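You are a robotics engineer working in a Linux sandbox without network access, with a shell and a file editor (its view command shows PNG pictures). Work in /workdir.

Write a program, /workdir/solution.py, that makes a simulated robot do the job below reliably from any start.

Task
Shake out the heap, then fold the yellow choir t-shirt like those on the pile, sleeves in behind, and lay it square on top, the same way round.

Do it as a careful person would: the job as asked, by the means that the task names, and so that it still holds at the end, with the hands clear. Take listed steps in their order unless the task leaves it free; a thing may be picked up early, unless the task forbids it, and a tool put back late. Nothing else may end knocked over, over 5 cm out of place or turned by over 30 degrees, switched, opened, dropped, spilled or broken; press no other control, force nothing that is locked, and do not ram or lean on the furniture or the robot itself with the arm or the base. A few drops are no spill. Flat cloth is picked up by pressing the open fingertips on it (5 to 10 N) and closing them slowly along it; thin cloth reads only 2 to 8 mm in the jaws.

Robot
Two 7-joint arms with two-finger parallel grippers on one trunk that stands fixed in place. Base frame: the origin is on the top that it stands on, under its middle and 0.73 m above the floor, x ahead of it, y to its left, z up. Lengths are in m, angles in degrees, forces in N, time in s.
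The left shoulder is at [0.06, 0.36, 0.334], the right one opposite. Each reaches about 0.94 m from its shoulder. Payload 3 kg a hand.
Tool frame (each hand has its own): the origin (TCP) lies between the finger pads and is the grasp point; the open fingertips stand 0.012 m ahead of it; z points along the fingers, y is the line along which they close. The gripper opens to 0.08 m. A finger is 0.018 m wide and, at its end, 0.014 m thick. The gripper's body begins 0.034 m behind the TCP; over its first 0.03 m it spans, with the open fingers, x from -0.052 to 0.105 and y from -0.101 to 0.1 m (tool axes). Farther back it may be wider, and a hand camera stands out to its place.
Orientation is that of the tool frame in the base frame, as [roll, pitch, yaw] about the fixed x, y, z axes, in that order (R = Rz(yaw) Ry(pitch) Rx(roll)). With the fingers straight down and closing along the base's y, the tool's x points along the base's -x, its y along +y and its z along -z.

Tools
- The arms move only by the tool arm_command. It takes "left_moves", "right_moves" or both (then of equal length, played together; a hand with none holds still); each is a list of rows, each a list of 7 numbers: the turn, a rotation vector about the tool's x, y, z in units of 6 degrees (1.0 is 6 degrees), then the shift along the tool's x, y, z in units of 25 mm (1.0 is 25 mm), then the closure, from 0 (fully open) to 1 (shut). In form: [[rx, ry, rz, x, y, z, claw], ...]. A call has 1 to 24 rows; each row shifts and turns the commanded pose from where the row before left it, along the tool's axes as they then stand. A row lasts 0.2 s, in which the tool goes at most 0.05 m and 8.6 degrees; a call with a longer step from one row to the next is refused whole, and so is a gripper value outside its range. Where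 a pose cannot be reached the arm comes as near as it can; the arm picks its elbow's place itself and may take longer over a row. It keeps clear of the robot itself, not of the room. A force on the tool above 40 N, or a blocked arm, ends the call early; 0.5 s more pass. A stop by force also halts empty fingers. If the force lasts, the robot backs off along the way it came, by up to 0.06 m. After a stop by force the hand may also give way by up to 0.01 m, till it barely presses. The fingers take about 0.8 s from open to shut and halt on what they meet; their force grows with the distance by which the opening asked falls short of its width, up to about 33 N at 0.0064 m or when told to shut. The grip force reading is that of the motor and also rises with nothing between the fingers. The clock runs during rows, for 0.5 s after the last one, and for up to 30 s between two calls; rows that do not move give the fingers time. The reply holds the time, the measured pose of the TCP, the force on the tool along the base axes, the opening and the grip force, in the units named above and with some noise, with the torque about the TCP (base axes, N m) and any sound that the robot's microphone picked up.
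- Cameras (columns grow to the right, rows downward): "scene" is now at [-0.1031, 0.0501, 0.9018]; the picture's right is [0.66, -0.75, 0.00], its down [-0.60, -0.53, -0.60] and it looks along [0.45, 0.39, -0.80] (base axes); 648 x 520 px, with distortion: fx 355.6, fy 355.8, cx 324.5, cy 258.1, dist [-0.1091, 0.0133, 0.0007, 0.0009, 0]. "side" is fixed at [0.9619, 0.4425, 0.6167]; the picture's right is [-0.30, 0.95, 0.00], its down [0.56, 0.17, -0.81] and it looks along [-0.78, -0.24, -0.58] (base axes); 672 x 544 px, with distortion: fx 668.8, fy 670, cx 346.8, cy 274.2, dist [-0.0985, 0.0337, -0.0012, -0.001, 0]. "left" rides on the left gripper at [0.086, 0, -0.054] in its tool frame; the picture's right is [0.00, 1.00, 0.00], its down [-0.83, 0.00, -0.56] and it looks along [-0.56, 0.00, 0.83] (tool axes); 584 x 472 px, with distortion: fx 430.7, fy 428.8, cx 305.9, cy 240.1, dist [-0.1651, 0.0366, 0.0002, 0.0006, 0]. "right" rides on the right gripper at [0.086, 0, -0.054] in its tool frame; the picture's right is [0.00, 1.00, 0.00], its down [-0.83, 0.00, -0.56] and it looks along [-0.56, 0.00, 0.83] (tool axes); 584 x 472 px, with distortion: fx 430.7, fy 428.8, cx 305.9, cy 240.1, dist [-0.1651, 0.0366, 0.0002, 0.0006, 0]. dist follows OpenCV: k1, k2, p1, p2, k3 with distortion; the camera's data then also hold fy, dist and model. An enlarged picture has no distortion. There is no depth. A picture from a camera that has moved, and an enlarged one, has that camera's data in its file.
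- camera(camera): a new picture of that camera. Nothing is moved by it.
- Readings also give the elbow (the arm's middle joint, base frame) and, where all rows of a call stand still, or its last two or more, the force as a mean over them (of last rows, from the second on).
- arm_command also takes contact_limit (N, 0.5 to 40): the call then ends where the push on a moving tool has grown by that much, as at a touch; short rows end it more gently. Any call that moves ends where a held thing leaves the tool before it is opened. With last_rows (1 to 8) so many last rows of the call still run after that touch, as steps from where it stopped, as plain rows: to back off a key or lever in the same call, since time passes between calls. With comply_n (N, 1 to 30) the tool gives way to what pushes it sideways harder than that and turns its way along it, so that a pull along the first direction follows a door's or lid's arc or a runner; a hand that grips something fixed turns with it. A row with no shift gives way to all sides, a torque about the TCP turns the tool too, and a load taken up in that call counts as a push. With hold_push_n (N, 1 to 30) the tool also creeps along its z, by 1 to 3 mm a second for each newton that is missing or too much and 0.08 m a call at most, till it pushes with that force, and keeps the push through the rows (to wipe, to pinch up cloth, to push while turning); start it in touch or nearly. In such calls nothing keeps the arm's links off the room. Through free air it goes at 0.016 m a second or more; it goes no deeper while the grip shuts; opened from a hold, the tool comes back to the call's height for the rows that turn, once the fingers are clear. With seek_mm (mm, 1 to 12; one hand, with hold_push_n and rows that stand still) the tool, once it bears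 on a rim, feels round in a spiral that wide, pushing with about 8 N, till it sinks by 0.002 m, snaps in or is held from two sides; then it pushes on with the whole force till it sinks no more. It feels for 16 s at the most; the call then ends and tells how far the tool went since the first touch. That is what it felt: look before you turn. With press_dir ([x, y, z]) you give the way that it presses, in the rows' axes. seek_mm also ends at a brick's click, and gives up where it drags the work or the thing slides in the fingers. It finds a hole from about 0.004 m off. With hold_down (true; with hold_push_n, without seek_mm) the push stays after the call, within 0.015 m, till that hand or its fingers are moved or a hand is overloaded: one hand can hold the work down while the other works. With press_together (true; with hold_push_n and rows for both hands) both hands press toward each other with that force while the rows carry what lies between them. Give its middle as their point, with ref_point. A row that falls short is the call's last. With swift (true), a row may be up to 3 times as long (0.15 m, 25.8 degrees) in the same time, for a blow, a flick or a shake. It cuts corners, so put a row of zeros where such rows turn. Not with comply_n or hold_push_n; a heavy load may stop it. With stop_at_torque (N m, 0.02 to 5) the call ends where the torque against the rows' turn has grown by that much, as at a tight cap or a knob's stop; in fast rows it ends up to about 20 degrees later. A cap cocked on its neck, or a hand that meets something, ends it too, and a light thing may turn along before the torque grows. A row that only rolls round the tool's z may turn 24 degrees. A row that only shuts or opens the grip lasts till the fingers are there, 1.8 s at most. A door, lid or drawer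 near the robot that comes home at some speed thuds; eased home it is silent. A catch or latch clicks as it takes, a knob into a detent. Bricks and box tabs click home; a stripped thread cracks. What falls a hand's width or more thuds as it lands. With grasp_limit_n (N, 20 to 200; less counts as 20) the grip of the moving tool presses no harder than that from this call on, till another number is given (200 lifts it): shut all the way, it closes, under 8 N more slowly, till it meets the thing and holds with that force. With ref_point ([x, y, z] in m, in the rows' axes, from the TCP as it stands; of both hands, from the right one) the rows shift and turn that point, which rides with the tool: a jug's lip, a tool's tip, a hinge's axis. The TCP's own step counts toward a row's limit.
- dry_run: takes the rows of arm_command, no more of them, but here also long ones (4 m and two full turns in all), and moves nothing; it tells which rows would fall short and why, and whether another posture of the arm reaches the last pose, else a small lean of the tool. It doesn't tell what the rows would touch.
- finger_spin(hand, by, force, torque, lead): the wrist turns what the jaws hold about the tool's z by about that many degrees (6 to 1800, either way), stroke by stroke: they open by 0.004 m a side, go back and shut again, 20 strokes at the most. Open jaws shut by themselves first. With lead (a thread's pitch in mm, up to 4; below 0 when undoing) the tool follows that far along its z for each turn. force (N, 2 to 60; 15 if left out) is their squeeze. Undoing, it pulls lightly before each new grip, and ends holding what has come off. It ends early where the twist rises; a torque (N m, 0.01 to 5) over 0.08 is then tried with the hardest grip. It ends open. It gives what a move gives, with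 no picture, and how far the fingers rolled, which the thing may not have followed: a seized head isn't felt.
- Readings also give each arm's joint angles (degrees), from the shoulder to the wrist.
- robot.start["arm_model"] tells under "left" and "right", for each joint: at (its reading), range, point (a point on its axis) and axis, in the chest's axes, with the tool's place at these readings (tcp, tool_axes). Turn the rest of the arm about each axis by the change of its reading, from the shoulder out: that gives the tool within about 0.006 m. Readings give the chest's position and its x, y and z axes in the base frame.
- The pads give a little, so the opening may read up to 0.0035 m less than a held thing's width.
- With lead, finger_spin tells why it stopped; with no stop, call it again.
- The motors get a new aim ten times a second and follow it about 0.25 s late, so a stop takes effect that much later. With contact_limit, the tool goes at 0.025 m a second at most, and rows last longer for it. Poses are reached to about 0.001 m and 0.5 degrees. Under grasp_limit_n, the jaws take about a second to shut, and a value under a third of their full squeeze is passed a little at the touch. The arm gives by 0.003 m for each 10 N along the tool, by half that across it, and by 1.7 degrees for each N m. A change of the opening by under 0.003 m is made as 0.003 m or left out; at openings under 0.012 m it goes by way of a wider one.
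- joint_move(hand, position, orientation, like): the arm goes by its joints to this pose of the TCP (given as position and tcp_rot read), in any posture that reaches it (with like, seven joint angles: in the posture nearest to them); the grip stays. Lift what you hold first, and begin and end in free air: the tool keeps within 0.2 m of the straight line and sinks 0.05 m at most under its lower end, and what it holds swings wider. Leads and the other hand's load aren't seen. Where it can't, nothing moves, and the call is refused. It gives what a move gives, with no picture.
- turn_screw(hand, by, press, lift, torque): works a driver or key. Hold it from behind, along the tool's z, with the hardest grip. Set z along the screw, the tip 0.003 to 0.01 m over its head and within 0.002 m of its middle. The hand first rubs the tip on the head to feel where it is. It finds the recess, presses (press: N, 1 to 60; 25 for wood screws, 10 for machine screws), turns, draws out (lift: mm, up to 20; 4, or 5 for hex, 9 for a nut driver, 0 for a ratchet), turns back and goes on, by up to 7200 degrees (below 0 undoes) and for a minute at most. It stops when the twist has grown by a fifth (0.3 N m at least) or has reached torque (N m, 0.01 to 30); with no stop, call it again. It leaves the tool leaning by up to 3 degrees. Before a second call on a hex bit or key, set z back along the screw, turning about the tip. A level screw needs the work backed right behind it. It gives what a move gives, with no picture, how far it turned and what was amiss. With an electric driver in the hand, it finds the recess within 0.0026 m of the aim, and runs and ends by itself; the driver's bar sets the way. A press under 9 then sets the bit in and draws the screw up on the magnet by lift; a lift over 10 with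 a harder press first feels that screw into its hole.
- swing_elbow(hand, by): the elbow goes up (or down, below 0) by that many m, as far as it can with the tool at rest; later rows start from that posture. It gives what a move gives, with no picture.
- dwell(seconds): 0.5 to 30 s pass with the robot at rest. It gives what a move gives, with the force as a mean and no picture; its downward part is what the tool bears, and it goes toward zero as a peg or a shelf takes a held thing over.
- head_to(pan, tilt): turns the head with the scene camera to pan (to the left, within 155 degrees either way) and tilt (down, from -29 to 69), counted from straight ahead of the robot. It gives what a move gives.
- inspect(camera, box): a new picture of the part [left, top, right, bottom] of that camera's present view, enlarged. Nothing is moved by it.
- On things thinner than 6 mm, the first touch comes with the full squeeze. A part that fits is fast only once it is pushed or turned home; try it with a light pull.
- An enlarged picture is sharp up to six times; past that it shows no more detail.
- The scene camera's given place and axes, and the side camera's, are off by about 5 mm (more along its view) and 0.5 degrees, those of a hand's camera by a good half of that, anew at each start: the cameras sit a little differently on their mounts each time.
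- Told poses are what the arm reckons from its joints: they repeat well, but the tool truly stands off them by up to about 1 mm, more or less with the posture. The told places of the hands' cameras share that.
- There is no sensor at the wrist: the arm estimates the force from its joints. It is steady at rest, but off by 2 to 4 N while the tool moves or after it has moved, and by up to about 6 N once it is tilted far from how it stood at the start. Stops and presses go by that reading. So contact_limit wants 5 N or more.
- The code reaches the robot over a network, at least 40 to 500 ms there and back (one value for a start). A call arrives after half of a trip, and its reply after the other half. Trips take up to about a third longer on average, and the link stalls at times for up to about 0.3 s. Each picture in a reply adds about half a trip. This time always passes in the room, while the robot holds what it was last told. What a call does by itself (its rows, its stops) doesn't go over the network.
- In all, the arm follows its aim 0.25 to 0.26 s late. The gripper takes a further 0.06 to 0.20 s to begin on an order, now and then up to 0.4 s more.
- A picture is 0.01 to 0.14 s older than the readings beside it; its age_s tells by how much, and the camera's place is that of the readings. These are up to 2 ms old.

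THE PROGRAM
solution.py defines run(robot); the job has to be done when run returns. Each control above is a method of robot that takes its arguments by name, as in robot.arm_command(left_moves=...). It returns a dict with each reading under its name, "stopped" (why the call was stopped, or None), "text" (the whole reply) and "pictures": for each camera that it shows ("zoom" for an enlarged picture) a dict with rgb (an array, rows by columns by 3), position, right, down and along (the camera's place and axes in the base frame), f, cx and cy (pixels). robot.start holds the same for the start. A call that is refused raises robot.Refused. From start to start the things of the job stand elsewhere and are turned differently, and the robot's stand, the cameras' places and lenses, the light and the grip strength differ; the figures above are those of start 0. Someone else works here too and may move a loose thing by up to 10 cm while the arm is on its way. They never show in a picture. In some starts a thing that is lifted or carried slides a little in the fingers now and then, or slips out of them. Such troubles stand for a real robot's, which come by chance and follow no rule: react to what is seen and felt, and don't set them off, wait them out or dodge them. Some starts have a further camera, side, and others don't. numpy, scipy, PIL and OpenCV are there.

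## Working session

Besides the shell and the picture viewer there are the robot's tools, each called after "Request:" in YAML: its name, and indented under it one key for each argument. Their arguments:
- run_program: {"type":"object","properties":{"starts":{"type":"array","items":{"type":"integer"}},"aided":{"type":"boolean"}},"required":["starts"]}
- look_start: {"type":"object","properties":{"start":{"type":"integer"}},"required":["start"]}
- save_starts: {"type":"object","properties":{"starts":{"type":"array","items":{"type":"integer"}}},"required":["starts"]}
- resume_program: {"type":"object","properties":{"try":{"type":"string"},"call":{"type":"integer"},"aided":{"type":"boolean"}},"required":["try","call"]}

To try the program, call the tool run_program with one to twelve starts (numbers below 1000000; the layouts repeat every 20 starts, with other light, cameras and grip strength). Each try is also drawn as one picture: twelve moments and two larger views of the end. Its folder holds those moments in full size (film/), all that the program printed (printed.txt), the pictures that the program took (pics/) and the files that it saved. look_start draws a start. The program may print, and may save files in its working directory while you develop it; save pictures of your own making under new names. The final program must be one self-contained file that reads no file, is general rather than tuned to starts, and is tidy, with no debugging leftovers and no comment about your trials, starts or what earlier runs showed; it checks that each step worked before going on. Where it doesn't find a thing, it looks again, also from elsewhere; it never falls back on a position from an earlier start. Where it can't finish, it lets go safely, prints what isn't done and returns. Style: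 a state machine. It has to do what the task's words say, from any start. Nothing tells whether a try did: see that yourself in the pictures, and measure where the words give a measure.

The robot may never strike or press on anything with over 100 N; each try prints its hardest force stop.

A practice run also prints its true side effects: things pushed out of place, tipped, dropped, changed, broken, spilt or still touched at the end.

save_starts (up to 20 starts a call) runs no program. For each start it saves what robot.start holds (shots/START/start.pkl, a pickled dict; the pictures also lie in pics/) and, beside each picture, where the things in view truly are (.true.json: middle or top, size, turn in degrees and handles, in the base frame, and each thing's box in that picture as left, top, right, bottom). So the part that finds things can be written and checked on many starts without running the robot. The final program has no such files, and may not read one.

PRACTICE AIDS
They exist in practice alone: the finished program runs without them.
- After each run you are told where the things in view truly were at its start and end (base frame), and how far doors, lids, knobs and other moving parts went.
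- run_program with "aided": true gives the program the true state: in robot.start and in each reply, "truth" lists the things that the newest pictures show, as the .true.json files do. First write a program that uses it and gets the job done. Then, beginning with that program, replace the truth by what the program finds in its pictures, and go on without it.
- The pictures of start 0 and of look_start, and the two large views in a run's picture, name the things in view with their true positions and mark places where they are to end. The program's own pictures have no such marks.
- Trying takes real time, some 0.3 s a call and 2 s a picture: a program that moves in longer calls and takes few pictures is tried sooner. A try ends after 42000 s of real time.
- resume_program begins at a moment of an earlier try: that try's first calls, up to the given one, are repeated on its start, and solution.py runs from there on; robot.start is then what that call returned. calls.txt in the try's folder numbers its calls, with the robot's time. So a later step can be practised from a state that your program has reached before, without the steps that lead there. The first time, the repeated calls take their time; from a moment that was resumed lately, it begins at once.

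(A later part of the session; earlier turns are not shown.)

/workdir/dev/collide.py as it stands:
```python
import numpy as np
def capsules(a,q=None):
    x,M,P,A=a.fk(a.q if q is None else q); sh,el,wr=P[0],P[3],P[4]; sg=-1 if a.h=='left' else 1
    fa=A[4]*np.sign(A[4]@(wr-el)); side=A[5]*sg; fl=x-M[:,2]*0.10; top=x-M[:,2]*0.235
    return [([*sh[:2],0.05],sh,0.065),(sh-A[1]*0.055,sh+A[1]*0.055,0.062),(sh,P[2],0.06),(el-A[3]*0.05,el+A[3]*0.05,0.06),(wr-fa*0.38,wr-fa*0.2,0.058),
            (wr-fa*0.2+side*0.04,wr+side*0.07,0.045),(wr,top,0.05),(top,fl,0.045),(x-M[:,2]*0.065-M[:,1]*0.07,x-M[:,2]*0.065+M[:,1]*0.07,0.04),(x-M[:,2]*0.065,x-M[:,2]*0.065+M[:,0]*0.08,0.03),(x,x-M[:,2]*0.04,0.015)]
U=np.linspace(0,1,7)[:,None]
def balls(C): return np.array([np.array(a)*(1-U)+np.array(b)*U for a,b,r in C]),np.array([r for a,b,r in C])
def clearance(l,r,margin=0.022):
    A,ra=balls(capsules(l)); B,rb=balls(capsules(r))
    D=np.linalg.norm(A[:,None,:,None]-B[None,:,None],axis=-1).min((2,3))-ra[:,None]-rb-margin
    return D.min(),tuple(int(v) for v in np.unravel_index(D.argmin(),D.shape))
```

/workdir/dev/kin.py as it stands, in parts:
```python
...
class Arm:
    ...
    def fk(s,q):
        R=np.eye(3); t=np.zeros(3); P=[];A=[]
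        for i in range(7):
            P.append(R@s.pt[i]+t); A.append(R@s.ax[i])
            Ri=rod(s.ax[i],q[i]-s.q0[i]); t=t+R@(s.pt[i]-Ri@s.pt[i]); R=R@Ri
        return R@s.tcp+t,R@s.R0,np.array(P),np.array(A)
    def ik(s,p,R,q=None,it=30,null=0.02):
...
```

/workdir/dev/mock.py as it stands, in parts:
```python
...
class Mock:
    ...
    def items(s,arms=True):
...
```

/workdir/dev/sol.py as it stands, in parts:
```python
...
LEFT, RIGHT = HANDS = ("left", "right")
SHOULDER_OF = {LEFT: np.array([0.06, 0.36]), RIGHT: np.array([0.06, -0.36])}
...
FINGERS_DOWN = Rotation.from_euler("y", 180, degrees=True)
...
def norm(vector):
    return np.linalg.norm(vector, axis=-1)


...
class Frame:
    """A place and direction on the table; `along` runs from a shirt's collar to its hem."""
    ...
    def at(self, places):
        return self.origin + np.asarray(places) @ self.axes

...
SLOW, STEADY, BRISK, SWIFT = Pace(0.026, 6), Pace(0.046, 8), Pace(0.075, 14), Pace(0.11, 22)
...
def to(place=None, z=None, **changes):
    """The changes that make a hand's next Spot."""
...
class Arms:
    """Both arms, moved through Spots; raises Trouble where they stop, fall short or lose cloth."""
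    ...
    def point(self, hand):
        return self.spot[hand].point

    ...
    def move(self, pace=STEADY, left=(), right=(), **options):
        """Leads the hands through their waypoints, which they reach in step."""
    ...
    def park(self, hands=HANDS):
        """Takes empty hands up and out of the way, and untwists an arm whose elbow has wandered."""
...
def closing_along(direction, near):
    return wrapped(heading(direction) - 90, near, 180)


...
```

```bash
cd /workdir/dev; cat mock.py; cat vis.py | head -90; cat /tmp/m/f5.py | head -80
```

```text
import sys; sys.path.insert(0,'/workdir/dev')
import pickle, json, numpy as np, os
from kin import *
from render import *
import collide
class Refused(Exception): pass
def rz(a): return Rot.from_euler('z',a,degrees=True).as_matrix()
TABLE=box([0.1475,0.16,-0.05],[0.3975,0.72,0.05],rad=0.012,mu=0.7)
class Mock:
    Refused=Refused
    def __init__(s,n,seed=0,layers='auto',heap=True,ik=True,slip=0.0,tmu=0.6,film=None,**kw):
        s.rng=np.random.default_rng(seed*100+n); s.layers=layers; s.useik=ik; s.slip=slip; s.film=film; s.frames=[]
        s.S=S=pickle.load(open(f'/workdir/shots/{n%20}/start.pkl','rb'))
        s.T=json.load(open(f'/workdir/shots/{n%20}/pics/000_scene.true.json'))['things']
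        s.pile=[t for t in s.T if t['name'].startswith('folded')][0]; s.pc=np.array(s.pile['centre'][:2]); s.pR=rz(s.pile['yaw']-90)
        s.arm={h:Arm(h,S) for h in ('left','right')}; s.t=0; s.c=Cloth(**kw); s.tex=texture(s.rng)
        s.cmd={h:list(a.fk(a.q)[:2]) for h,a in s.arm.items()}; s.pose={h:list(v) for h,v in s.cmd.items()}
        s.gap={h:0.08 for h in s.arm}; s.want=dict(s.gap); s.held={h:None for h in s.arm}; s.F={h:0 for h in s.arm}; s.headpos=list(S['head pan, tilt']); s.quiet=0
        tb=TABLE.copy(); tb[0,3]=tmu
        s.OB=[box([*s.pc,0.0],[0.108,0.09,0.048],s.pR,rad=0.014,mu=0.6),box([*s.pc,-0.014],[0.135,0.11,0.02],s.pR,rad=0.005,mu=0.5),
              box([0.045,0.36,0.1],[0.085,0.075,0.2],rad=0.06),box([0.045,-0.36,0.1],[0.085,0.075,0.2],rad=0.06),tb]
        s.err=(s.rng.normal(size=3)*0.003,Rot.from_rotvec(s.rng.normal(size=3)*np.radians(0.3)).as_matrix()); s.gain=s.rng.uniform(0.75,1.1)
        s.warn=[]
        if heap: s.makeheap(n,seed)
        else: s.c.flat([0.33,0.0],-90)
        s.start=None
    def begin(s):
        s.t=0; s.start=s.rep(); s.start['arm_model']=s.S['arm_model']; s.start['pictures']={k:s.pic(k) for k in ('scene','left','right')}; return s
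    def makeheap(s,n,seed):
        c=s.c; k=(n+7*seed)%24; f=f'/workdir/dev/heaps/{k}_{c.n}.npy'
        if not os.path.exists(f):
            r=np.random.default_rng(k); c.flat([0,0.2],-90,up=k%2); big=[box([0,0,-0.05],[2,2,0.05],rad=0.012,mu=0.8)]
            g=np.linalg.norm(c.UV-c.UV[r.integers(c.n)],axis=1)<0.025; c.W[g]=0
            for v,T in (([0,0,0.4],1.2),([0,0,0],1.2),([0,0,-0.3],1.4)): c.D[g,:3]=v; c.run(int(T*250),big)
            c.W[:]=1; c.run(250,big); os.makedirs(os.path.dirname(f),exist_ok=True); np.save(f,c.X)
        X=np.load(f); X[:,:2]-=(X[:,:2].max(0)+X[:,:2].min(0))/2; X[:,:3]=X[:,:3]@rz(s.rng.uniform(0,360)).T
        X[:,:2]+=[min(0.425,0.54-X[:,0].max()),max(0.47,s.pc[1]+0.12-X[:,1].min())]; c.X[:]=X; c.V[:]=0; c.mem[:]=0; c.run(100,s.OB)
    def support(s,p):
        l=(np.array(p[:2])-s.pc)@s.pR[:2,:2]
        return 0.048 if abs(l[0])<0.115 and abs(l[1])<0.097 else 0.006 if abs(l[0])<0.14 and abs(l[1])<0.115 else 0.0 if p[0]<0.552 else -1
    def topmap(s,res=0.002):
        X=s.c.X; return rast(np.stack([X[:,0]/res,(X[:,1]+0.7)/res],1),X[:,2]+1,s.c.T,400,800)
    def grab(s,h):
        c=s.c; p,R=s.pose[h]; g=s.gap[h]; l=(c.X[:,:3]-p)@R
        pressed=s.F[h]>0.5; zmax=0.03 if pressed else 0.013
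        k=(abs(l[:,0])<0.0145)&(abs(l[:,1])<g/2+0.005)&(l[:,2]<zmax)&(l[:,2]>-0.035)&(c.W>0.5)
        Z,ID,_=s.topmap(); at=lambda P:Z[((P[...,1]+0.7)/0.002+0.5).astype(int).clip(0,799),(P[...,0]/0.002+0.5).astype(int).clip(0,399)]
        on=[at(p+R@[0,sg*(g/2+0.005),0.012])>0 for sg in(1,-1)]
        if pressed and not any(on) and not at(p+R@[0,0,0.012])>0: k[:]=False
        if pressed and k.any() and (s.layers=='top' or s.layers=='auto' and all(on)):
            vis=at(c.X)-1<c.X[:,2]+0.0012
            if (k&vis).any(): k&=vis
        k=np.flatnonzero(k)
        if len(k):
            uv=c.UV[k]; groups=len({(c.side[j]==0,)+tuple(np.round(c.UV[j]-uv[0],1)) for j in k})
            s.held[h]=dict(k=k,l=l[k],g=g,pressed=pressed,thick=0.0019*min(4,max(1,round(len(k)/3.5))),f=0,tent=min(g/2,0.02))
        else: s.held[h]=dict(k=k,thick=0.0)
    def tick(s,poses,n8=5):
        c=s.c; dt=n8*8*c.dt; s.t+=dt; active=False; OB=[]
        for h in s.arm:
            p,R=poses[h]; p=p.copy(); zs=s.support(p)+0.003+max((R@[x,y,0.012])[2]*-1 for x in(-0.009,0.009) for y in(-s.gap[h]/2-0.007,s.gap[h]/2+0.007))
            s.F[h]=max(0,(zs+0.0003-p[2])*3300); p[2]=max(p[2],zs); vel=(p-s.pose[h][0])/dt; s.pose[h]=[p,R]
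            H=s.held[h]
            if s.want[h]<s.gap[h]-0.0015 and H is None and s.gap[h]>0.008: s.grab(h); H=s.held[h]
            lo=H['thick'] if H else 0; g0=s.gap[h]; s.gap[h]=max(lo,g0+np.clip(s.want[h]-g0,-0.1*dt,0.1*dt))
            if H and (s.gap[h]>g0+1e-5 and s.gap[h]>0.006 or len(H['k'])==0 and s.gap[h]>0.001 and abs(s.want[h]-s.gap[h])<1e-4 or len(H['k']) and s.gap[h]>0.012 and np.linalg.norm(vel)>0.05):
                c.W[H['k']]=1; s.held[h]=H=None; active=True
            if H and len(H['k']) and s.slip and np.linalg.norm(vel)>0.1 and p[2]>0.1 and s.rng.random()<s.slip*dt:
                c.W[H['k']]=1; H.update(k=H['k'][:0],thick=0.0); s.say('slip',h)
            if H and len(H['k']):
                H['f']=f=max(H['f'],1-(s.gap[h]-lo)/max(H['g']-lo,1e-4)); l=H['l'].copy(); y=l[:,1].copy(); q=1-0.85*f
                l[:,1]=np.clip(y,-H['g']/2,H['g']/2)*q+(y-np.clip(y,-H['g']/2,H['g']/2))
                if H['pressed']: l[:,2]-=np.maximum(H['tent']-abs(y)*H['tent']/(H['g']/2),0)*np.sqrt(1-q*q)*0.9
                c.W[H['k']]=0; c.D[H['k'],:3]=(p+l@R.T-c.X[H['k'],:3])/dt; active|=abs(c.D[H['k']]).max()>0.002
                e=np.isin(c.E,H['k']).sum(1)==1; st=np.linalg.norm(c.X[c.E[e,0]]-c.X[c.E[e,1]],axis=1)/c.EL[e]
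                if f>0.95 and len(st) and np.sort(st)[-2:].mean()>1.5:
                    s.say('overstretch',h,round(st.max(),2)); c.W[H['k']]=1; H.update(k=H['k'][:0],thick=0.0)
            cen=p+R@[0.0265,0,-0.064]
            if np.abs(c.X[:,:3]-cen).max(1).min()<0.11: OB.append(box(cen,[0.06,0.085,0.03],R,rad=0.025,mu=0.2,vel=vel)); active|=np.linalg.norm(vel)>0.002
            low=min((p+R@[x,y,-0.034])[2]-s.support(p+R@[x,y,-0.034]) for x in(-0.052,0.105) for y in(-0.1,0.1))
            if low<0: s.say('body hits',h,round(low,3))
        s.quiet=0 if active or np.percentile(abs(c.V),99)>0.012 else s.quiet+dt
        if s.quiet<0.3: c.run(n8,OB+s.OB)
        if s.film and s.t>=len(s.frames)*s.film: s.frames.append((s.t,c.X.copy(),{h:(v[0].copy(),v[1].copy(),s.gap[h]) for h,v in s.pose.items()}))
    def say(s,*a):
        if not s.warn or s.warn[-1][1][:2]!=a[:2] or s.t-s.warn[-1][0]>2: print('   !! t=%.1f'%s.t,*a); s.warn.append((s.t,a))
    def idle(s,T):
        for _ in range(int(round(T/0.02))): s.tick(s.cmd)
    def truth(s):
        X=s.c.X[:,:3]; K=X[s.c.keys].round(3).tolist(); Z,_,_=s.topmap()
        return [dict(name='yellow choir t-shirt',centre=X.mean(0).round(3).tolist(),top_z=float(X[:,2].max()),own_corners=K[:4],neck=K[4],lies_open=round(float((Z>0).sum()*4e-6/0.1485),2))]+[t for t in s.T if not t['name'].startswith('yellow')]
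    def rep(s,stopped=None,text=''):
        r={'stopped':stopped,'time_s':round(s.t,1),'text':text,'pictures':{},'truth':s.truth(),'head pan, tilt':s.headpos}
        for h,a in s.arm.items():
            p,M=s.pose[h]
            r.update({h+'_position':p.round(4).tolist(),h+'_tcp_rot':Rot.from_matrix(M).as_euler('xyz',degrees=True).round(1).tolist(),h+'_finger_gap':round(float(s.gap[h]),4),h+'_contact_force':[0,0,round(float(s.F[h]),1)],h+'_elbow':a.fk(a.q)[2][3].round(3).tolist(),h+'_joint angles':np.degrees(a.q).round(1).tolist()})
        return r
    def arm_command(s,left_moves=None,right_moves=None,swift=False,contact_limit=None,hold_push_n=None,**kw):
        k=3 if swift else 1; M={h:r for h,r in (('left',left_moves),('right',right_moves)) if r}; n=len(next(iter(M.values()))); text=''
        assert all(len(r)==n for r in M.values()) and 1<=n<=24
        for rows in M.values():
            for r in rows: assert (np.linalg.norm(r[:3])*6<=8.6*k+1e-6 or np.linalg.norm(r[:2])<1e-6 and abs(r[2])<=4) and np.linalg.norm(r[3:6])*0.025<=0.05*k+1e-6 and 0<=r[6]<=1,r
        s.idle(0.1); sm={h:list(v) for h,v in s.cmd.items()}; stopped=None; g0=dict(s.gap); w0=dict(s.want)
        def follow(goal):
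            for h in sm:
                sm[h]=[sm[h][0]+(goal[h][0]-sm[h][0])*0.22,sm[h][1]@Rot.from_rotvec(Rot.from_matrix(sm[h][1].T@goal[h][1]).as_rotvec()*0.22).as_matrix()]
            s.tick(sm)
        for j in range(n):
            old={h:list(v) for h,v in s.cmd.items()}; q0={h:a.q.copy() for h,a in s.arm.items()}
            for h,rows in M.items():
                r=np.array(rows[j]); p,R=s.cmd[h]; s.cmd[h]=[p+R@r[3:6]*0.025,R@Rot.from_rotvec(np.radians(r[:3]*6)).as_matrix()]; s.want[h]=0.08*(1-r[6])
                if hold_push_n: s.cmd[h][0][2]=s.support(p)+0.013
                if s.useik:
                    a=s.arm[h]; a.q,e,er,P=a.ik(*s.cmd[h])
                    if e>0.004 or er>2: s.say('reach',h,s.cmd[h][0].round(3),round(e,3),round(er,1),np.degrees(a.q).round(0))
                    if P[3][0]<-0.14: s.say('elbow',h,P[3].round(3))
            if s.useik:
                d,which=collide.clearance(s.arm['left'],s.arm['right'])
                if d<0: s.say('arms meet','',round(d,3),which,s.cmd['left'][0].round(2),s.cmd['right'][0].round(2))
            m=int(10*max(1,max(np.degrees(abs(a.q-q0[h])).max() for h,a in s.arm.items())/(30 if swift else 14)))
            for u in range(1,m+1):
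                follow({h:[old[h][0]+(s.cmd[h][0]-old[h][0])*u/m,old[h][1]@Rot.from_rotvec(Rot.from_matrix(old[h][1].T@s.cmd[h][1]).as_rotvec()*u/m).as_matrix()] for h in old})
                if contact_limit and max(s.F.values())>contact_limit*0.5: stopped='contact'; break
            if max(s.F.values())>40: s.say('force',s.F)
            if any(g0[h]>0.001 and s.gap[h]<0.0005 and s.want[h]<0.001 and g0[h]<0.012 and w0[h]<0.001 for h in s.arm): stopped='the held thing left the tool'
            if stopped: s.cmd={h:list(v) for h,v in sm.items()}; break
        for _ in range(25): follow(s.cmd)
        s.idle(0.1); return s.rep(stopped,text)
    def joint_move(s,hand,position,orientation,like):
        a=s.arm[hand]; a.q=a.ik(*s.cmd[hand],q=np.radians(like),it=60)[0]; s.idle(2); return s.rep()
    def dry_run(s,**k): return s.rep()
    def dwell(s,seconds): s.idle(seconds); return s.rep()
    def head_to(s,pan,tilt): s.idle(1.7); s.headpos=[pan,tilt]; return s.rep()
    def camdata(s,name):
        d={k:v for k,v in s.S['pictures'][name].items() if k!='rgb'}
        if name=='scene':
            pan,t=s.headpos; t=np.radians(t); R=rz(pan); al=np.array([np.cos(t),0,-np.sin(t)]); dn=np.array([-np.sin(t),0,-np.cos(t)])
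            d.update(position=R@(np.array([0.0632,0,-0.0014]))+[-0.15,0,0.90],right=R@[0,-1,0],down=R@dn,along=R@al)
        else:
            p,R=s.pose[name]; d.update(position=p+R@[0.086,0,-0.054],right=R[:,1].copy(),down=R@[-0.829,0,-0.559],along=R@[-0.559,0,0.829])
        return d
    def items(s,arms=True):
        c=s.c; V,T,U=clothmesh(c); it=[(V,T,U,True),(*gridmesh([-0.25,-0.56,0],[0.795,0,0],[0,1.44,0],20,36),(0.16,0.27,0.2),False)]
        it+=[(*boxmesh([*s.pc,0.003],[0.135,0.11,0.003],s.pR),(0.75,0.6,0.38),True),(*boxmesh([*s.pc+s.pR[:2,0]*0.004,0.026],[0.102,0.089,0.021],s.pR),(0.74,0.60,0.19),True)]
        V,T=gridmesh([-0.108,-0.089,0.048],[0.216,0,0],[0,0.178,0],4,4); it.append((V@s.pR.T+[*s.pc,0],T,(V[:,[1,0]]+[-TU0,0.118])/TR,True))
        it+=[(*capsule([0.2,-0.34,-0.03],[0.2,-0.40,-0.03],0.07),(0.6,0.27,0.08),True),(*capsule([0,0,0],[-0.15,0,0.8],0.03),(0.3,0.3,0.33),False),(*boxmesh([0.05,0,0.02],[0.05,0.027,0.02]),(0.4,0.4,0.45),False)]
        for h,a in s.arm.items():
            p,R=s.pose[h]
            if s.useik and arms: it+=[(*capsule(*k),(0.8,0.8,0.78),False) for k in collide.capsules(a)[:-3]]
            it+=[(*boxmesh(p+R@[0,sg*(s.gap[h]/2+0.007),-0.012],[0.009,0.007,0.024],R),(0.1,0.1,0.1),True) for sg in(1,-1)]
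            if arms: it+=[(*boxmesh(p+R@[0,0,-0.067],[0.035,0.1,0.033],R),(0.8,0.8,0.78),False),(*boxmesh(p+R@[0.07,0,-0.08],[0.03,0.022,0.016],R),(0.2,0.2,0.2),False)]
        return it
    def pic(s,name,box=None):
        d=s.camdata(name); h,w=s.S['pictures'][name]['rgb'].shape[:2]
        if box:
            k=min(w/(box[2]-box[0]),h/(box[3]-box[1])); u=cv2.undistortPoints(np.array([[[(box[0]+box[2])/2,(box[1]+box[3])/2]]],float),np.array([[d['f'],0,d['cx']],[0,d['fy'],d['cy']],[0,0,1]]),d['dist'])[0,0]
            f=d['f']*k*0.957; d.update(f=f,cx=w/2-u[0]*f,cy=h/2-u[1]*f); d.pop('dist'); d.pop('fy')
        t=dict(d); e=1 if name=='scene' else 0.5; E=s.err[1] if name=='scene' else np.eye(3)
        t.update(position=d['position']+s.err[0]*e,**{k:E@d[k] for k in('right','down','along')})
        d['rgb']=render(t,w,h,s.items(),s.tex,s.rng,s.gain); return d
    def camera(s,camera):
        s.idle(0.1); p=s.pic(camera); s.idle(0.15); r=s.rep(); r['pictures']={camera:p}; return r
    def inspect(s,camera,box):
        s.idle(0.1); p=s.pic(camera,box); s.idle(0.15); r=s.rep(); r['pictures']={'zoom':p}; return r
    def view(s,eye=(0.33,-0.1,1.5),at=(0.33,-0.1,0),f=850,w=400,h=340,arms=False):
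        al=np.subtract(at,eye); al=al/np.linalg.norm(al); r=np.array([0,-1.,0]) if al[2]<-0.99 else np.cross(al,[0,0,1]); r/=np.linalg.norm(r)
        return render(dict(position=np.array(eye),along=al,right=r,down=np.cross(al,r),f=f,cx=w/2,cy=h/2),w,h,s.items(arms),s.tex,s.rng)
import pickle, numpy as np, cv2, json, glob
from PIL import Image
def load(p):
    if p.endswith('.pkl'): return pickle.load(open(p,'rb'))['pic']
    d=json.load(open(p[:-4]+'.json')); d={k:(np.array(v) if isinstance(v,list) else v) for k,v in d.items()}
    d['rgb']=np.array(Image.open(p).convert('RGB')); return d
def project(pic,P):
    P=np.asarray(P,float)-pic['position']
    z=P@pic['along']; x=P@pic['right']/z; y=P@pic['down']/z
    if pic.get('dist') is not None:
        k1,k2,p1,p2,k3=pic['dist']; r2=x*x+y*y; s=1+k1*r2+k2*r2*r2+k3*r2**3
        x,y=x*s+2*p1*x*y+p2*(r2+2*x*x), y*s+p1*(r2+2*y*y)+2*p2*x*y
    return np.stack([pic['f']*x+pic['cx'],pic.get('fy',pic['f'])*y+pic['cy']],-1)
def top(pic,x0,x1,y0,y1,res=0.002,z=0.0,grid=True):
    xs=np.arange(x1,x0,-res); ys=np.arange(y1,y0,-res)
    X,Y=np.meshgrid(xs,ys,indexing='ij')
    uv=project(pic,np.stack([X,Y,np.full_like(X,z)],-1)).astype(np.float32)
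    im=cv2.remap(pic['rgb'],uv[...,0],uv[...,1],cv2.INTER_CUBIC)
    if grid:
        for x in np.arange(np.ceil(x0*10)/10,x1,0.1):
            r=int(round((x1-x)/res)); im[r:r+1,::4]=255; cv2.putText(im,f'{x:.1f}',(2,r-2),0,0.35,(255,255,255))
        for y in np.arange(np.ceil(y0*10)/10,y1,0.1):
            c=int(round((y1-y)/res)); im[::4,c:c+1]=255; cv2.putText(im,f'{y:.1f}',(c+2,10),0,0.35,(255,255,255))
    return im
def tile(ims,cols,labels=None):
    h=max(i.shape[0] for i in ims); w=max(i.shape[1] for i in ims)
    rows=(len(ims)+cols-1)//cols
    W=np.zeros((h*rows,w*cols,3),np.uint8)
    for k,i in enumerate(ims):
        i=np.ascontiguousarray(i if i.ndim==3 else np.stack([i]*3,-1))
        if labels: cv2.putText(i,str(labels[k]),(4,14),0,0.5,(255,60,60),1)
        W[(k//cols)*h:(k//cols)*h+i.shape[0],(k%cols)*w:(k%cols)*w+i.shape[1]]=i
    return W
def save(im,p='/workdir/dev/v.png'): Image.fromarray(im).save(p)
def shot(path,x0=0.06,x1=0.62,y0=-0.50,y1=0.10,res=0.001,z=0.003,grid=True):
    D=pickle.load(open(path,'rb'))
    im=top(D['pic'],x0,x1,y0,y1,res=res,z=z,grid=grid)
    for T in [t for t in (D.get('truth') or []) if t['name'].startswith('yellow')]:
        for k,p in enumerate(T['own_corners']+[T['neck']]):
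            c=(int((y1-p[1])/res),int((x1-p[0])/res)); cv2.circle(im,c,3,(255,0,255),1); cv2.putText(im,'HhSsN'[k],(c[0]+5,c[1]),0,0.5,(255,0,255),1)
    return im
import sys; sys.path.insert(0,'/workdir/dev'); sys.path.insert(0,'/tmp/m')
from f4 import *
import copy
KS=[dict(bend=0.012,mu=0.6),dict(bend=0.018,mu=0.6),dict(bend=0.015,mu=0.4,thick=0.0025),dict(bend=0.015,mu=0.9)]
cache={}
def hung(k,w):
    if (k,w) not in cache:
        s=Free(3,heap=False,wide=True,layers='all',**KS[k]); s.c.flat(O,90,up=True); s.idle(0.3); s.snap=lambda *a,**k:0
        for o in s.OB[:1]: o[0,3]=KS[k]['mu']
        half(s,{}); X=s.c.X; vf=X[:,1].max()-O[1]-0.012; vc=s.mat(w,0.021)[1]-O[1]+0.014; s.L=vf-vc
        s.pinch(0.04,left=(at(w,vf),[1,0]),right=(at(w,vc),[1,0]))
        s.go(left=[at(w,vf,0.42)],right=[at(w,vc,0.42)]); s.A={'left':0.1,'right':0.1-s.L}
        s.go(**{h:[(P(s,a,0.08,0.40),dn(-s.pR[:2,1]))] for h,a in s.A.items()}); s.idle(1.5); del s.snap; cache[k,w]=s
    return copy.deepcopy(cache[k,w])
P=lambda s,a,u,z:v3(s.pc+s.pR[:2,:2]@[a,-u],z+0.048)
def lay(V):
    s=hung(V['k'],V['w']); both=lambda W,**k:s.go(**k,**{h:[P(s,a,u,z) for u,z in W] for h,a in s.A.items()})
    n=V.get('n',2); sp=V.get('sp',0.12)
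    both(V['path'][:n],speed=sp); s.snap('mid',side=[1,0.1,0.15],f=1000,at=v3(s.pc,0.13))
    both(V['path'][n:n+1],speed=sp); s.snap('mid',side=[1,0.1,0.15],f=1200,at=v3(s.pc,0.1))
    both(V['path'][n+1:],speed=sp); s.snap('end',side=[1,0.1,0.15],f=1400,at=v3(s.pc,0.07)); s.drop(); s.snap(s.score(),f=1400,at=v3(s.pc,0.05)); s.snap('',side=[1,-0.1,0.15],f=1400,at=v3(s.pc,0.07)); s.snap('',side=[-1,-0.1,0.15],f=1400,at=v3(s.pc,0.07))
    print(V,s.score(),flush=True)
    return s.ims,s.labs
if __name__=='__main__':
    runall(lay,[dict(k=k,w=w,path=p) for w,p in [(0.085,[(0.07,0.335),(-0.09,0.17),(-0.02,0.085),(0.075,0.025)]),(0.075,[(0.09,0.33),(-0.08,0.16),(-0.03,0.085),(0.065,0.025)]),(0.075,[(0.09,0.33),(-0.06,0.17),(-0.01,0.08),(0.065,0.025)])] for k in (0,1)])
```

```bash
cd /workdir/dev; cat > kbot.py <<'EOF'
import sys; sys.path.insert(0,'/workdir/dev')
from kin import *
import collide
class Refused(Exception): pass
class KBot:
    Refused=Refused
    def __init__(s):
        s.arm={h:Arm(h) for h in ('left','right')}; s.cmd={h:list(a.fk(a.q)[:2]) for h,a in s.arm.items()}; s.gap={h:0.04 for h in s.arm}; s.t=0; s.reset(); s.start=s.rep()
    def reset(s): s.el={h:9 for h in s.arm}; s.cl=(9,None); s.err=0; s.t0=s.t; s.low=9
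    def rep(s):
        r={'stopped':None,'time_s':s.t,'text':''}
        for h,a in s.arm.items():
            p,M=s.cmd[h]; r.update({h+'_position':p.tolist(),h+'_tcp_rot':Rot.from_matrix(M).as_euler('xyz',degrees=True).tolist(),h+'_finger_gap':0.04,h+'_contact_force':[0,0,0],h+'_joint angles':np.degrees(a.q).tolist()})
        return r
    def arm_command(s,left_moves=None,right_moves=None,**k):
        M={h:r for h,r in (('left',left_moves),('right',right_moves)) if r}
        for j in range(len(next(iter(M.values())))):
            s.t+=0.2
            for h,rows in M.items():
                r=np.array(rows[j]); p,R=s.cmd[h]; s.cmd[h]=[p+R@r[3:6]*0.025,R@Rot.from_rotvec(np.radians(r[:3]*6)).as_matrix()]
                a=s.arm[h]; a.q,e,er,P=a.ik(*s.cmd[h]); s.err=max(s.err,e+er*0.002); s.el[h]=min(s.el[h],P[3][0]); p,R=s.cmd[h]
                s.low=min(s.low,min((p+R@[x,y,-0.034])[2] for x in(-0.052,0.105) for y in(-0.1,0.1)))
            d,w=collide.clearance(s.arm['left'],s.arm['right'])
            if d<s.cl[0]: s.cl=(round(d,3),w,s.cmd['left'][0].round(2).tolist(),s.cmd['right'][0].round(2).tolist())
        s.t+=0.7; return s.rep()
    def joint_move(s,**k): return s.rep()
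    def report(s):
        r=f"elbow L{s.el['left']:.3f} R{s.el['right']:.3f} err {s.err:.3f} low {s.low:.3f} t {s.t-s.t0:.1f} clear {s.cl}"; s.reset(); return r
EOF
cat > /tmp/m/k1.py <<'EOF'
import sys; sys.path.insert(0,'/workdir/dev')
from kbot import *; from sol import *
import sol
for d in (0.16,0.19,0.22,0.25,0.28,0.31,0.34):
    out=[]
    for az in (0,40):
      for z in (0.02,0.15,0.26,0.42):
        best=None
        for lean in range(0,60,3):
            a=Arm('right'); u=np.array([np.cos(np.radians(az)),np.sin(np.radians(az))]); p=np.r_[SHOULDER_OF[RIGHT]+d*u,z]
            R=(Rotation.from_rotvec(np.radians(lean*u)@[[0,1,0],[-1,0,0]])*Rotation.from_euler('z',60,degrees=True)*FINGERS_DOWN).as_matrix()
            q=np.radians([az,0,0,130,0,50,az-60])
            for _ in range(3): q,e,er,P=a.ik(p,R,q=q)
            if P[3][0]>-0.11 and e<0.002 and er<1: best=lean; break
        out.append(best)
    print(d,out, 'bow', np.interp(d,[0.12,0.19,0.31],[45,30,0]).round())
EOF
python3 /tmp/m/k1.py
```

```text
0.16 [9, 24, 12, 42, 9, 24, 12, 27] bow 36.0
0.19 [6, 18, 6, 33, 9, 18, 6, 18] bow 30.0
0.22 [0, 9, 0, 24, 0, 9, 0, 9] bow 22.0
0.25 [0, 3, 12, 18, 0, 3, 0, 3] bow 15.0
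0.28 [0, 0, 3, 9, 0, 0, 0, 0] bow 7.0
0.31 [0, 0, 0, 3, 0, 0, 0, 0] bow 0.0
0.34 [0, 0, 0, 0, 0, 0, 0, 0] bow 0.0
```

```bash
cd /workdir/dev; cat > /tmp/m/k2.py <<'EOF'
import sys; sys.path.insert(0,'/workdir/dev')
from kbot import *; from sol import *
def trial(origin,angle,leanL,leanR,zs,verbose=False):
    b=KBot(); arms=Arms(b); arms.holding=set(); arms.park(); b.reset()
    shirt=Frame(origin,angle); fold=0.218
    P={}
    for hand,side,yaw,ln in ((LEFT,1,-180,leanL),(RIGHT,-1,0,leanR)):
        P[hand]=(shirt.at((side*0.146,fold)),closing_along(shirt.along,yaw),ln)
    arms.move(SWIFT,**{h:[to(p[0],0.15,yaw=p[1],lean=p[2]),to(p[0],0.11)] for h,p in P.items()}); r1=b.report()
    arms.move(**{h:[to(p[0],0.013)] for h,p in P.items()}); r2=b.report(); q=np.degrees(b.arm['right'].q).round()
    start = {hand: arms.point(hand)[:2] for hand in HANDS}
    half, middle = norm(start[LEFT] - start[RIGHT]) / 2, (start[LEFT] + start[RIGHT]) / 2
    end = np.array([0.505, min(-0.095, origin[1] - 0.15)])
    def both(*way):
        return {hand: [to(Frame(centre, angle).at((side * half, 0)), z, yaw=angle - side * 90)
                       for centre, angle, z in way] for hand, side in zip(HANDS, (1, -1))}
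    back = end - (0.24, 0)
    turn = [(middle + (back - middle) * k ** 2, shirt.angle * (1 - k), z) for k,z in zip(np.linspace(0, 1, 5),zs)]
    print(origin,angle,leanL,leanR,'\n  hover',r1,'\n  down',r2,q)
    for w in turn+[(end - (0.22, 0), 0, 0.22), (end - (0.12, 0), 0, 0.15),(end, 0, 0.028)]:
        arms.move(**both(w)); print('   ',arms.point(RIGHT).round(2),b.report(),np.degrees(b.arm['right'].q).round())
trial((0.327,0.03),-78,(0,0),(0,0),[0.26]*5)
trial((0.34,-0.02),-78,(15,0),(0,0),[0.26]*5)
EOF
python3 /tmp/m/k2.py; grep -h "!!" /tmp/m/r10_0/log.txt /tmp/m/r0_0/log.txt | head
```

```text
(0.327, 0.03) -78 (0, 0) (0, 0) 
  hover elbow L0.068 R-0.054 err 0.000 low 0.110 t 1.9 clear (np.float64(-0.004), (5, 6), [0.52, -0.15, 0.15], [0.23, -0.21, 0.15]) 
  down elbow L0.255 R0.130 err 0.000 low 0.028 t 1.3 clear (np.float64(0.002), (5, 6), [0.52, -0.15, 0.08], [0.23, -0.21, 0.08]) [ 157.  -21. -138.  170.  -41.   18.   49.]
    [ 0.23 -0.21  0.26] elbow L0.214 R0.074 err 0.000 low 0.066 t 1.9 clear (np.float64(-0.007), (5, 6), [0.52, -0.15, 0.26], [0.23, -0.21, 0.26]) [ 80. -52. -39. 163. -23.  85.  54.]
    [ 0.24 -0.26  0.26] elbow L0.184 R0.060 err 0.000 low 0.259 t 1.3 clear (np.float64(-0.01), (5, 6), [0.51, -0.14, 0.26], [0.23, -0.23, 0.26]) [ 76. -57. -46. 163. -26.  91.  29.]
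    [ 0.25 -0.28  0.26] elbow L0.141 R0.049 err 0.000 low 0.251 t 1.3 clear (np.float64(0.035), (5, 6), [0.47, -0.09, 0.26], [0.25, -0.26, 0.26]) [ 73. -62. -50. 162. -30.  94.   7.]
    [ 0.26 -0.29  0.26] elbow L0.087 R0.050 err 0.000 low 0.248 t 1.3 clear (np.float64(0.096), (6, 6), [0.41, -0.04, 0.26], [0.26, -0.28, 0.26]) [ 74. -64. -52. 162. -33.  95. -12.]
    [ 0.26 -0.27  0.26] elbow L0.026 R0.058 err 0.000 low 0.248 t 1.3 clear (np.float64(0.127), (6, 6), [0.33, 0.0, 0.26], [0.26, -0.28, 0.26]) [ 78. -64. -52. 162. -34.  93. -28.]
    [ 0.29 -0.27  0.22] elbow L0.051 R0.070 err 0.000 low 0.221 t 0.9 clear (np.float64(0.151), (6, 6), [0.29, 0.03, 0.22], [0.29, -0.27, 0.22]) [ 77. -62. -58. 165. -42.  83. -29.]
    [ 0.38 -0.27  0.15] elbow L0.079 R0.068 err 0.000 low 0.184 t 1.3 clear (np.float64(0.16), (6, 6), [0.32, 0.03, 0.2], [0.32, -0.27, 0.2]) [ 83. -47. -79. 162. -65.  53. -30.]
    [ 0.5  -0.27  0.03] elbow L0.166 R0.157 err 0.000 low 0.062 t 1.5 clear (np.float64(0.17), (6, 6), [0.42, 0.03, 0.12], [0.42, -0.27, 0.12]) [ 121.  -53. -119.  137.  -79.   45.  -27.]
(0.34, -0.02) -78 (15, 0) (0, 0) 
  hover elbow L0.080 R-0.054 err 0.000 low 0.108 t 1.9 clear (np.float64(0.024), (5, 6), [0.53, -0.2, 0.15], [0.24, -0.26, 0.15]) 
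  down elbow L0.282 R0.098 err 0.000 low 0.014 t 1.3 clear (np.float64(0.027), (5, 6), [0.53, -0.2, 0.08], [0.24, -0.26, 0.08]) [ 18.  12.   8. 170.  11.  22.   3.]
    [ 0.24 -0.26  0.26] elbow L0.263 R-0.082 err 0.000 low 0.055 t 1.9 clear (np.float64(0.022), (5, 6), [0.53, -0.2, 0.22], [0.24, -0.26, 0.22]) [ 22. -42.   6. 165.   3.  83.  13.]
    [ 0.25 -0.31  0.26] elbow L0.232 R-0.079 err 0.000 low 0.255 t 1.3 clear (np.float64(0.023), (5, 6), [0.52, -0.19, 0.26], [0.25, -0.28, 0.26]) [ 22. -42.  -6. 165.  -3.  84. -12.]
    [ 0.26 -0.33  0.26] elbow L0.186 R-0.078 err 0.000 low 0.244 t 1.3 clear (np.float64(0.061), (5, 6), [0.48, -0.14, 0.26], [0.26, -0.31, 0.26]) [ 22. -43. -14. 165.  -7.  84. -35.]
    [ 0.27 -0.34  0.26] elbow L0.131 R-0.077 err 0.000 low 0.243 t 1.3 clear (np.float64(0.111), (5, 5), [0.42, -0.09, 0.26], [0.27, -0.33, 0.26]) [ 25. -44. -18. 165. -10.  83. -53.]
    [ 0.26 -0.32  0.26] elbow L0.073 R-0.073 err 0.000 low 0.243 t 1.3 clear (np.float64(0.131), (5, 5), [0.33, -0.05, 0.26], [0.27, -0.33, 0.26]) [ 30. -44. -19. 165. -10.  83. -67.]
    [ 0.29 -0.32  0.22] elbow L0.094 R-0.047 err 0.000 low 0.215 t 0.9 clear (np.float64(0.145), (6, 5), [0.29, -0.02, 0.22], [0.29, -0.32, 0.22]) [ 29. -39. -20. 168. -12.  70. -68.]
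    [ 0.38 -0.32  0.15] elbow L0.111 R-0.034 err 0.000 low 0.157 t 1.5 clear (np.float64(0.143), (5, 5), [0.39, -0.02, 0.15], [0.39, -0.32, 0.15]) [ 28. -18. -25. 169. -16.  28. -72.]
    [ 0.5  -0.32  0.03] elbow L0.190 R0.117 err 0.000 low 0.035 t 1.5 clear (np.float64(0.071), (5, 5), [0.51, -0.02, 0.03], [0.51, -0.32, 0.03]) [  26.   24.  -16.  144.   27.   14. -104.]
   !! arms meet  -0.01 (5, 6) [0.51, -0.16, 0.16] [0.23, -0.22, 0.15]
   !! arms meet  -0.004 (5, 6) [0.51, -0.15, 0.08] [0.23, -0.22, 0.08]
   !! elbow right [-0.141, -0.246, 0.565]
   !! arms meet  -0.01 (5, 6) [0.51, -0.15, 0.17] [0.23, -0.22, 0.17]
   !! elbow right [-0.161, -0.26, 0.553]
   !! arms meet  -0.011 (5, 6) [0.51, -0.15, 0.22] [0.23, -0.22, 0.22]
   !! elbow right [-0.172, -0.269, 0.545]
   !! arms meet  -0.011 (5, 6) [0.51, -0.15, 0.26] [0.23, -0.22, 0.26]
   !! elbow right [-0.159, -0.275, 0.561]
   !! arms meet  -0.013 (5, 6) [0.51, -0.14, 0.26] [0.23, -0.23, 0.26]
```

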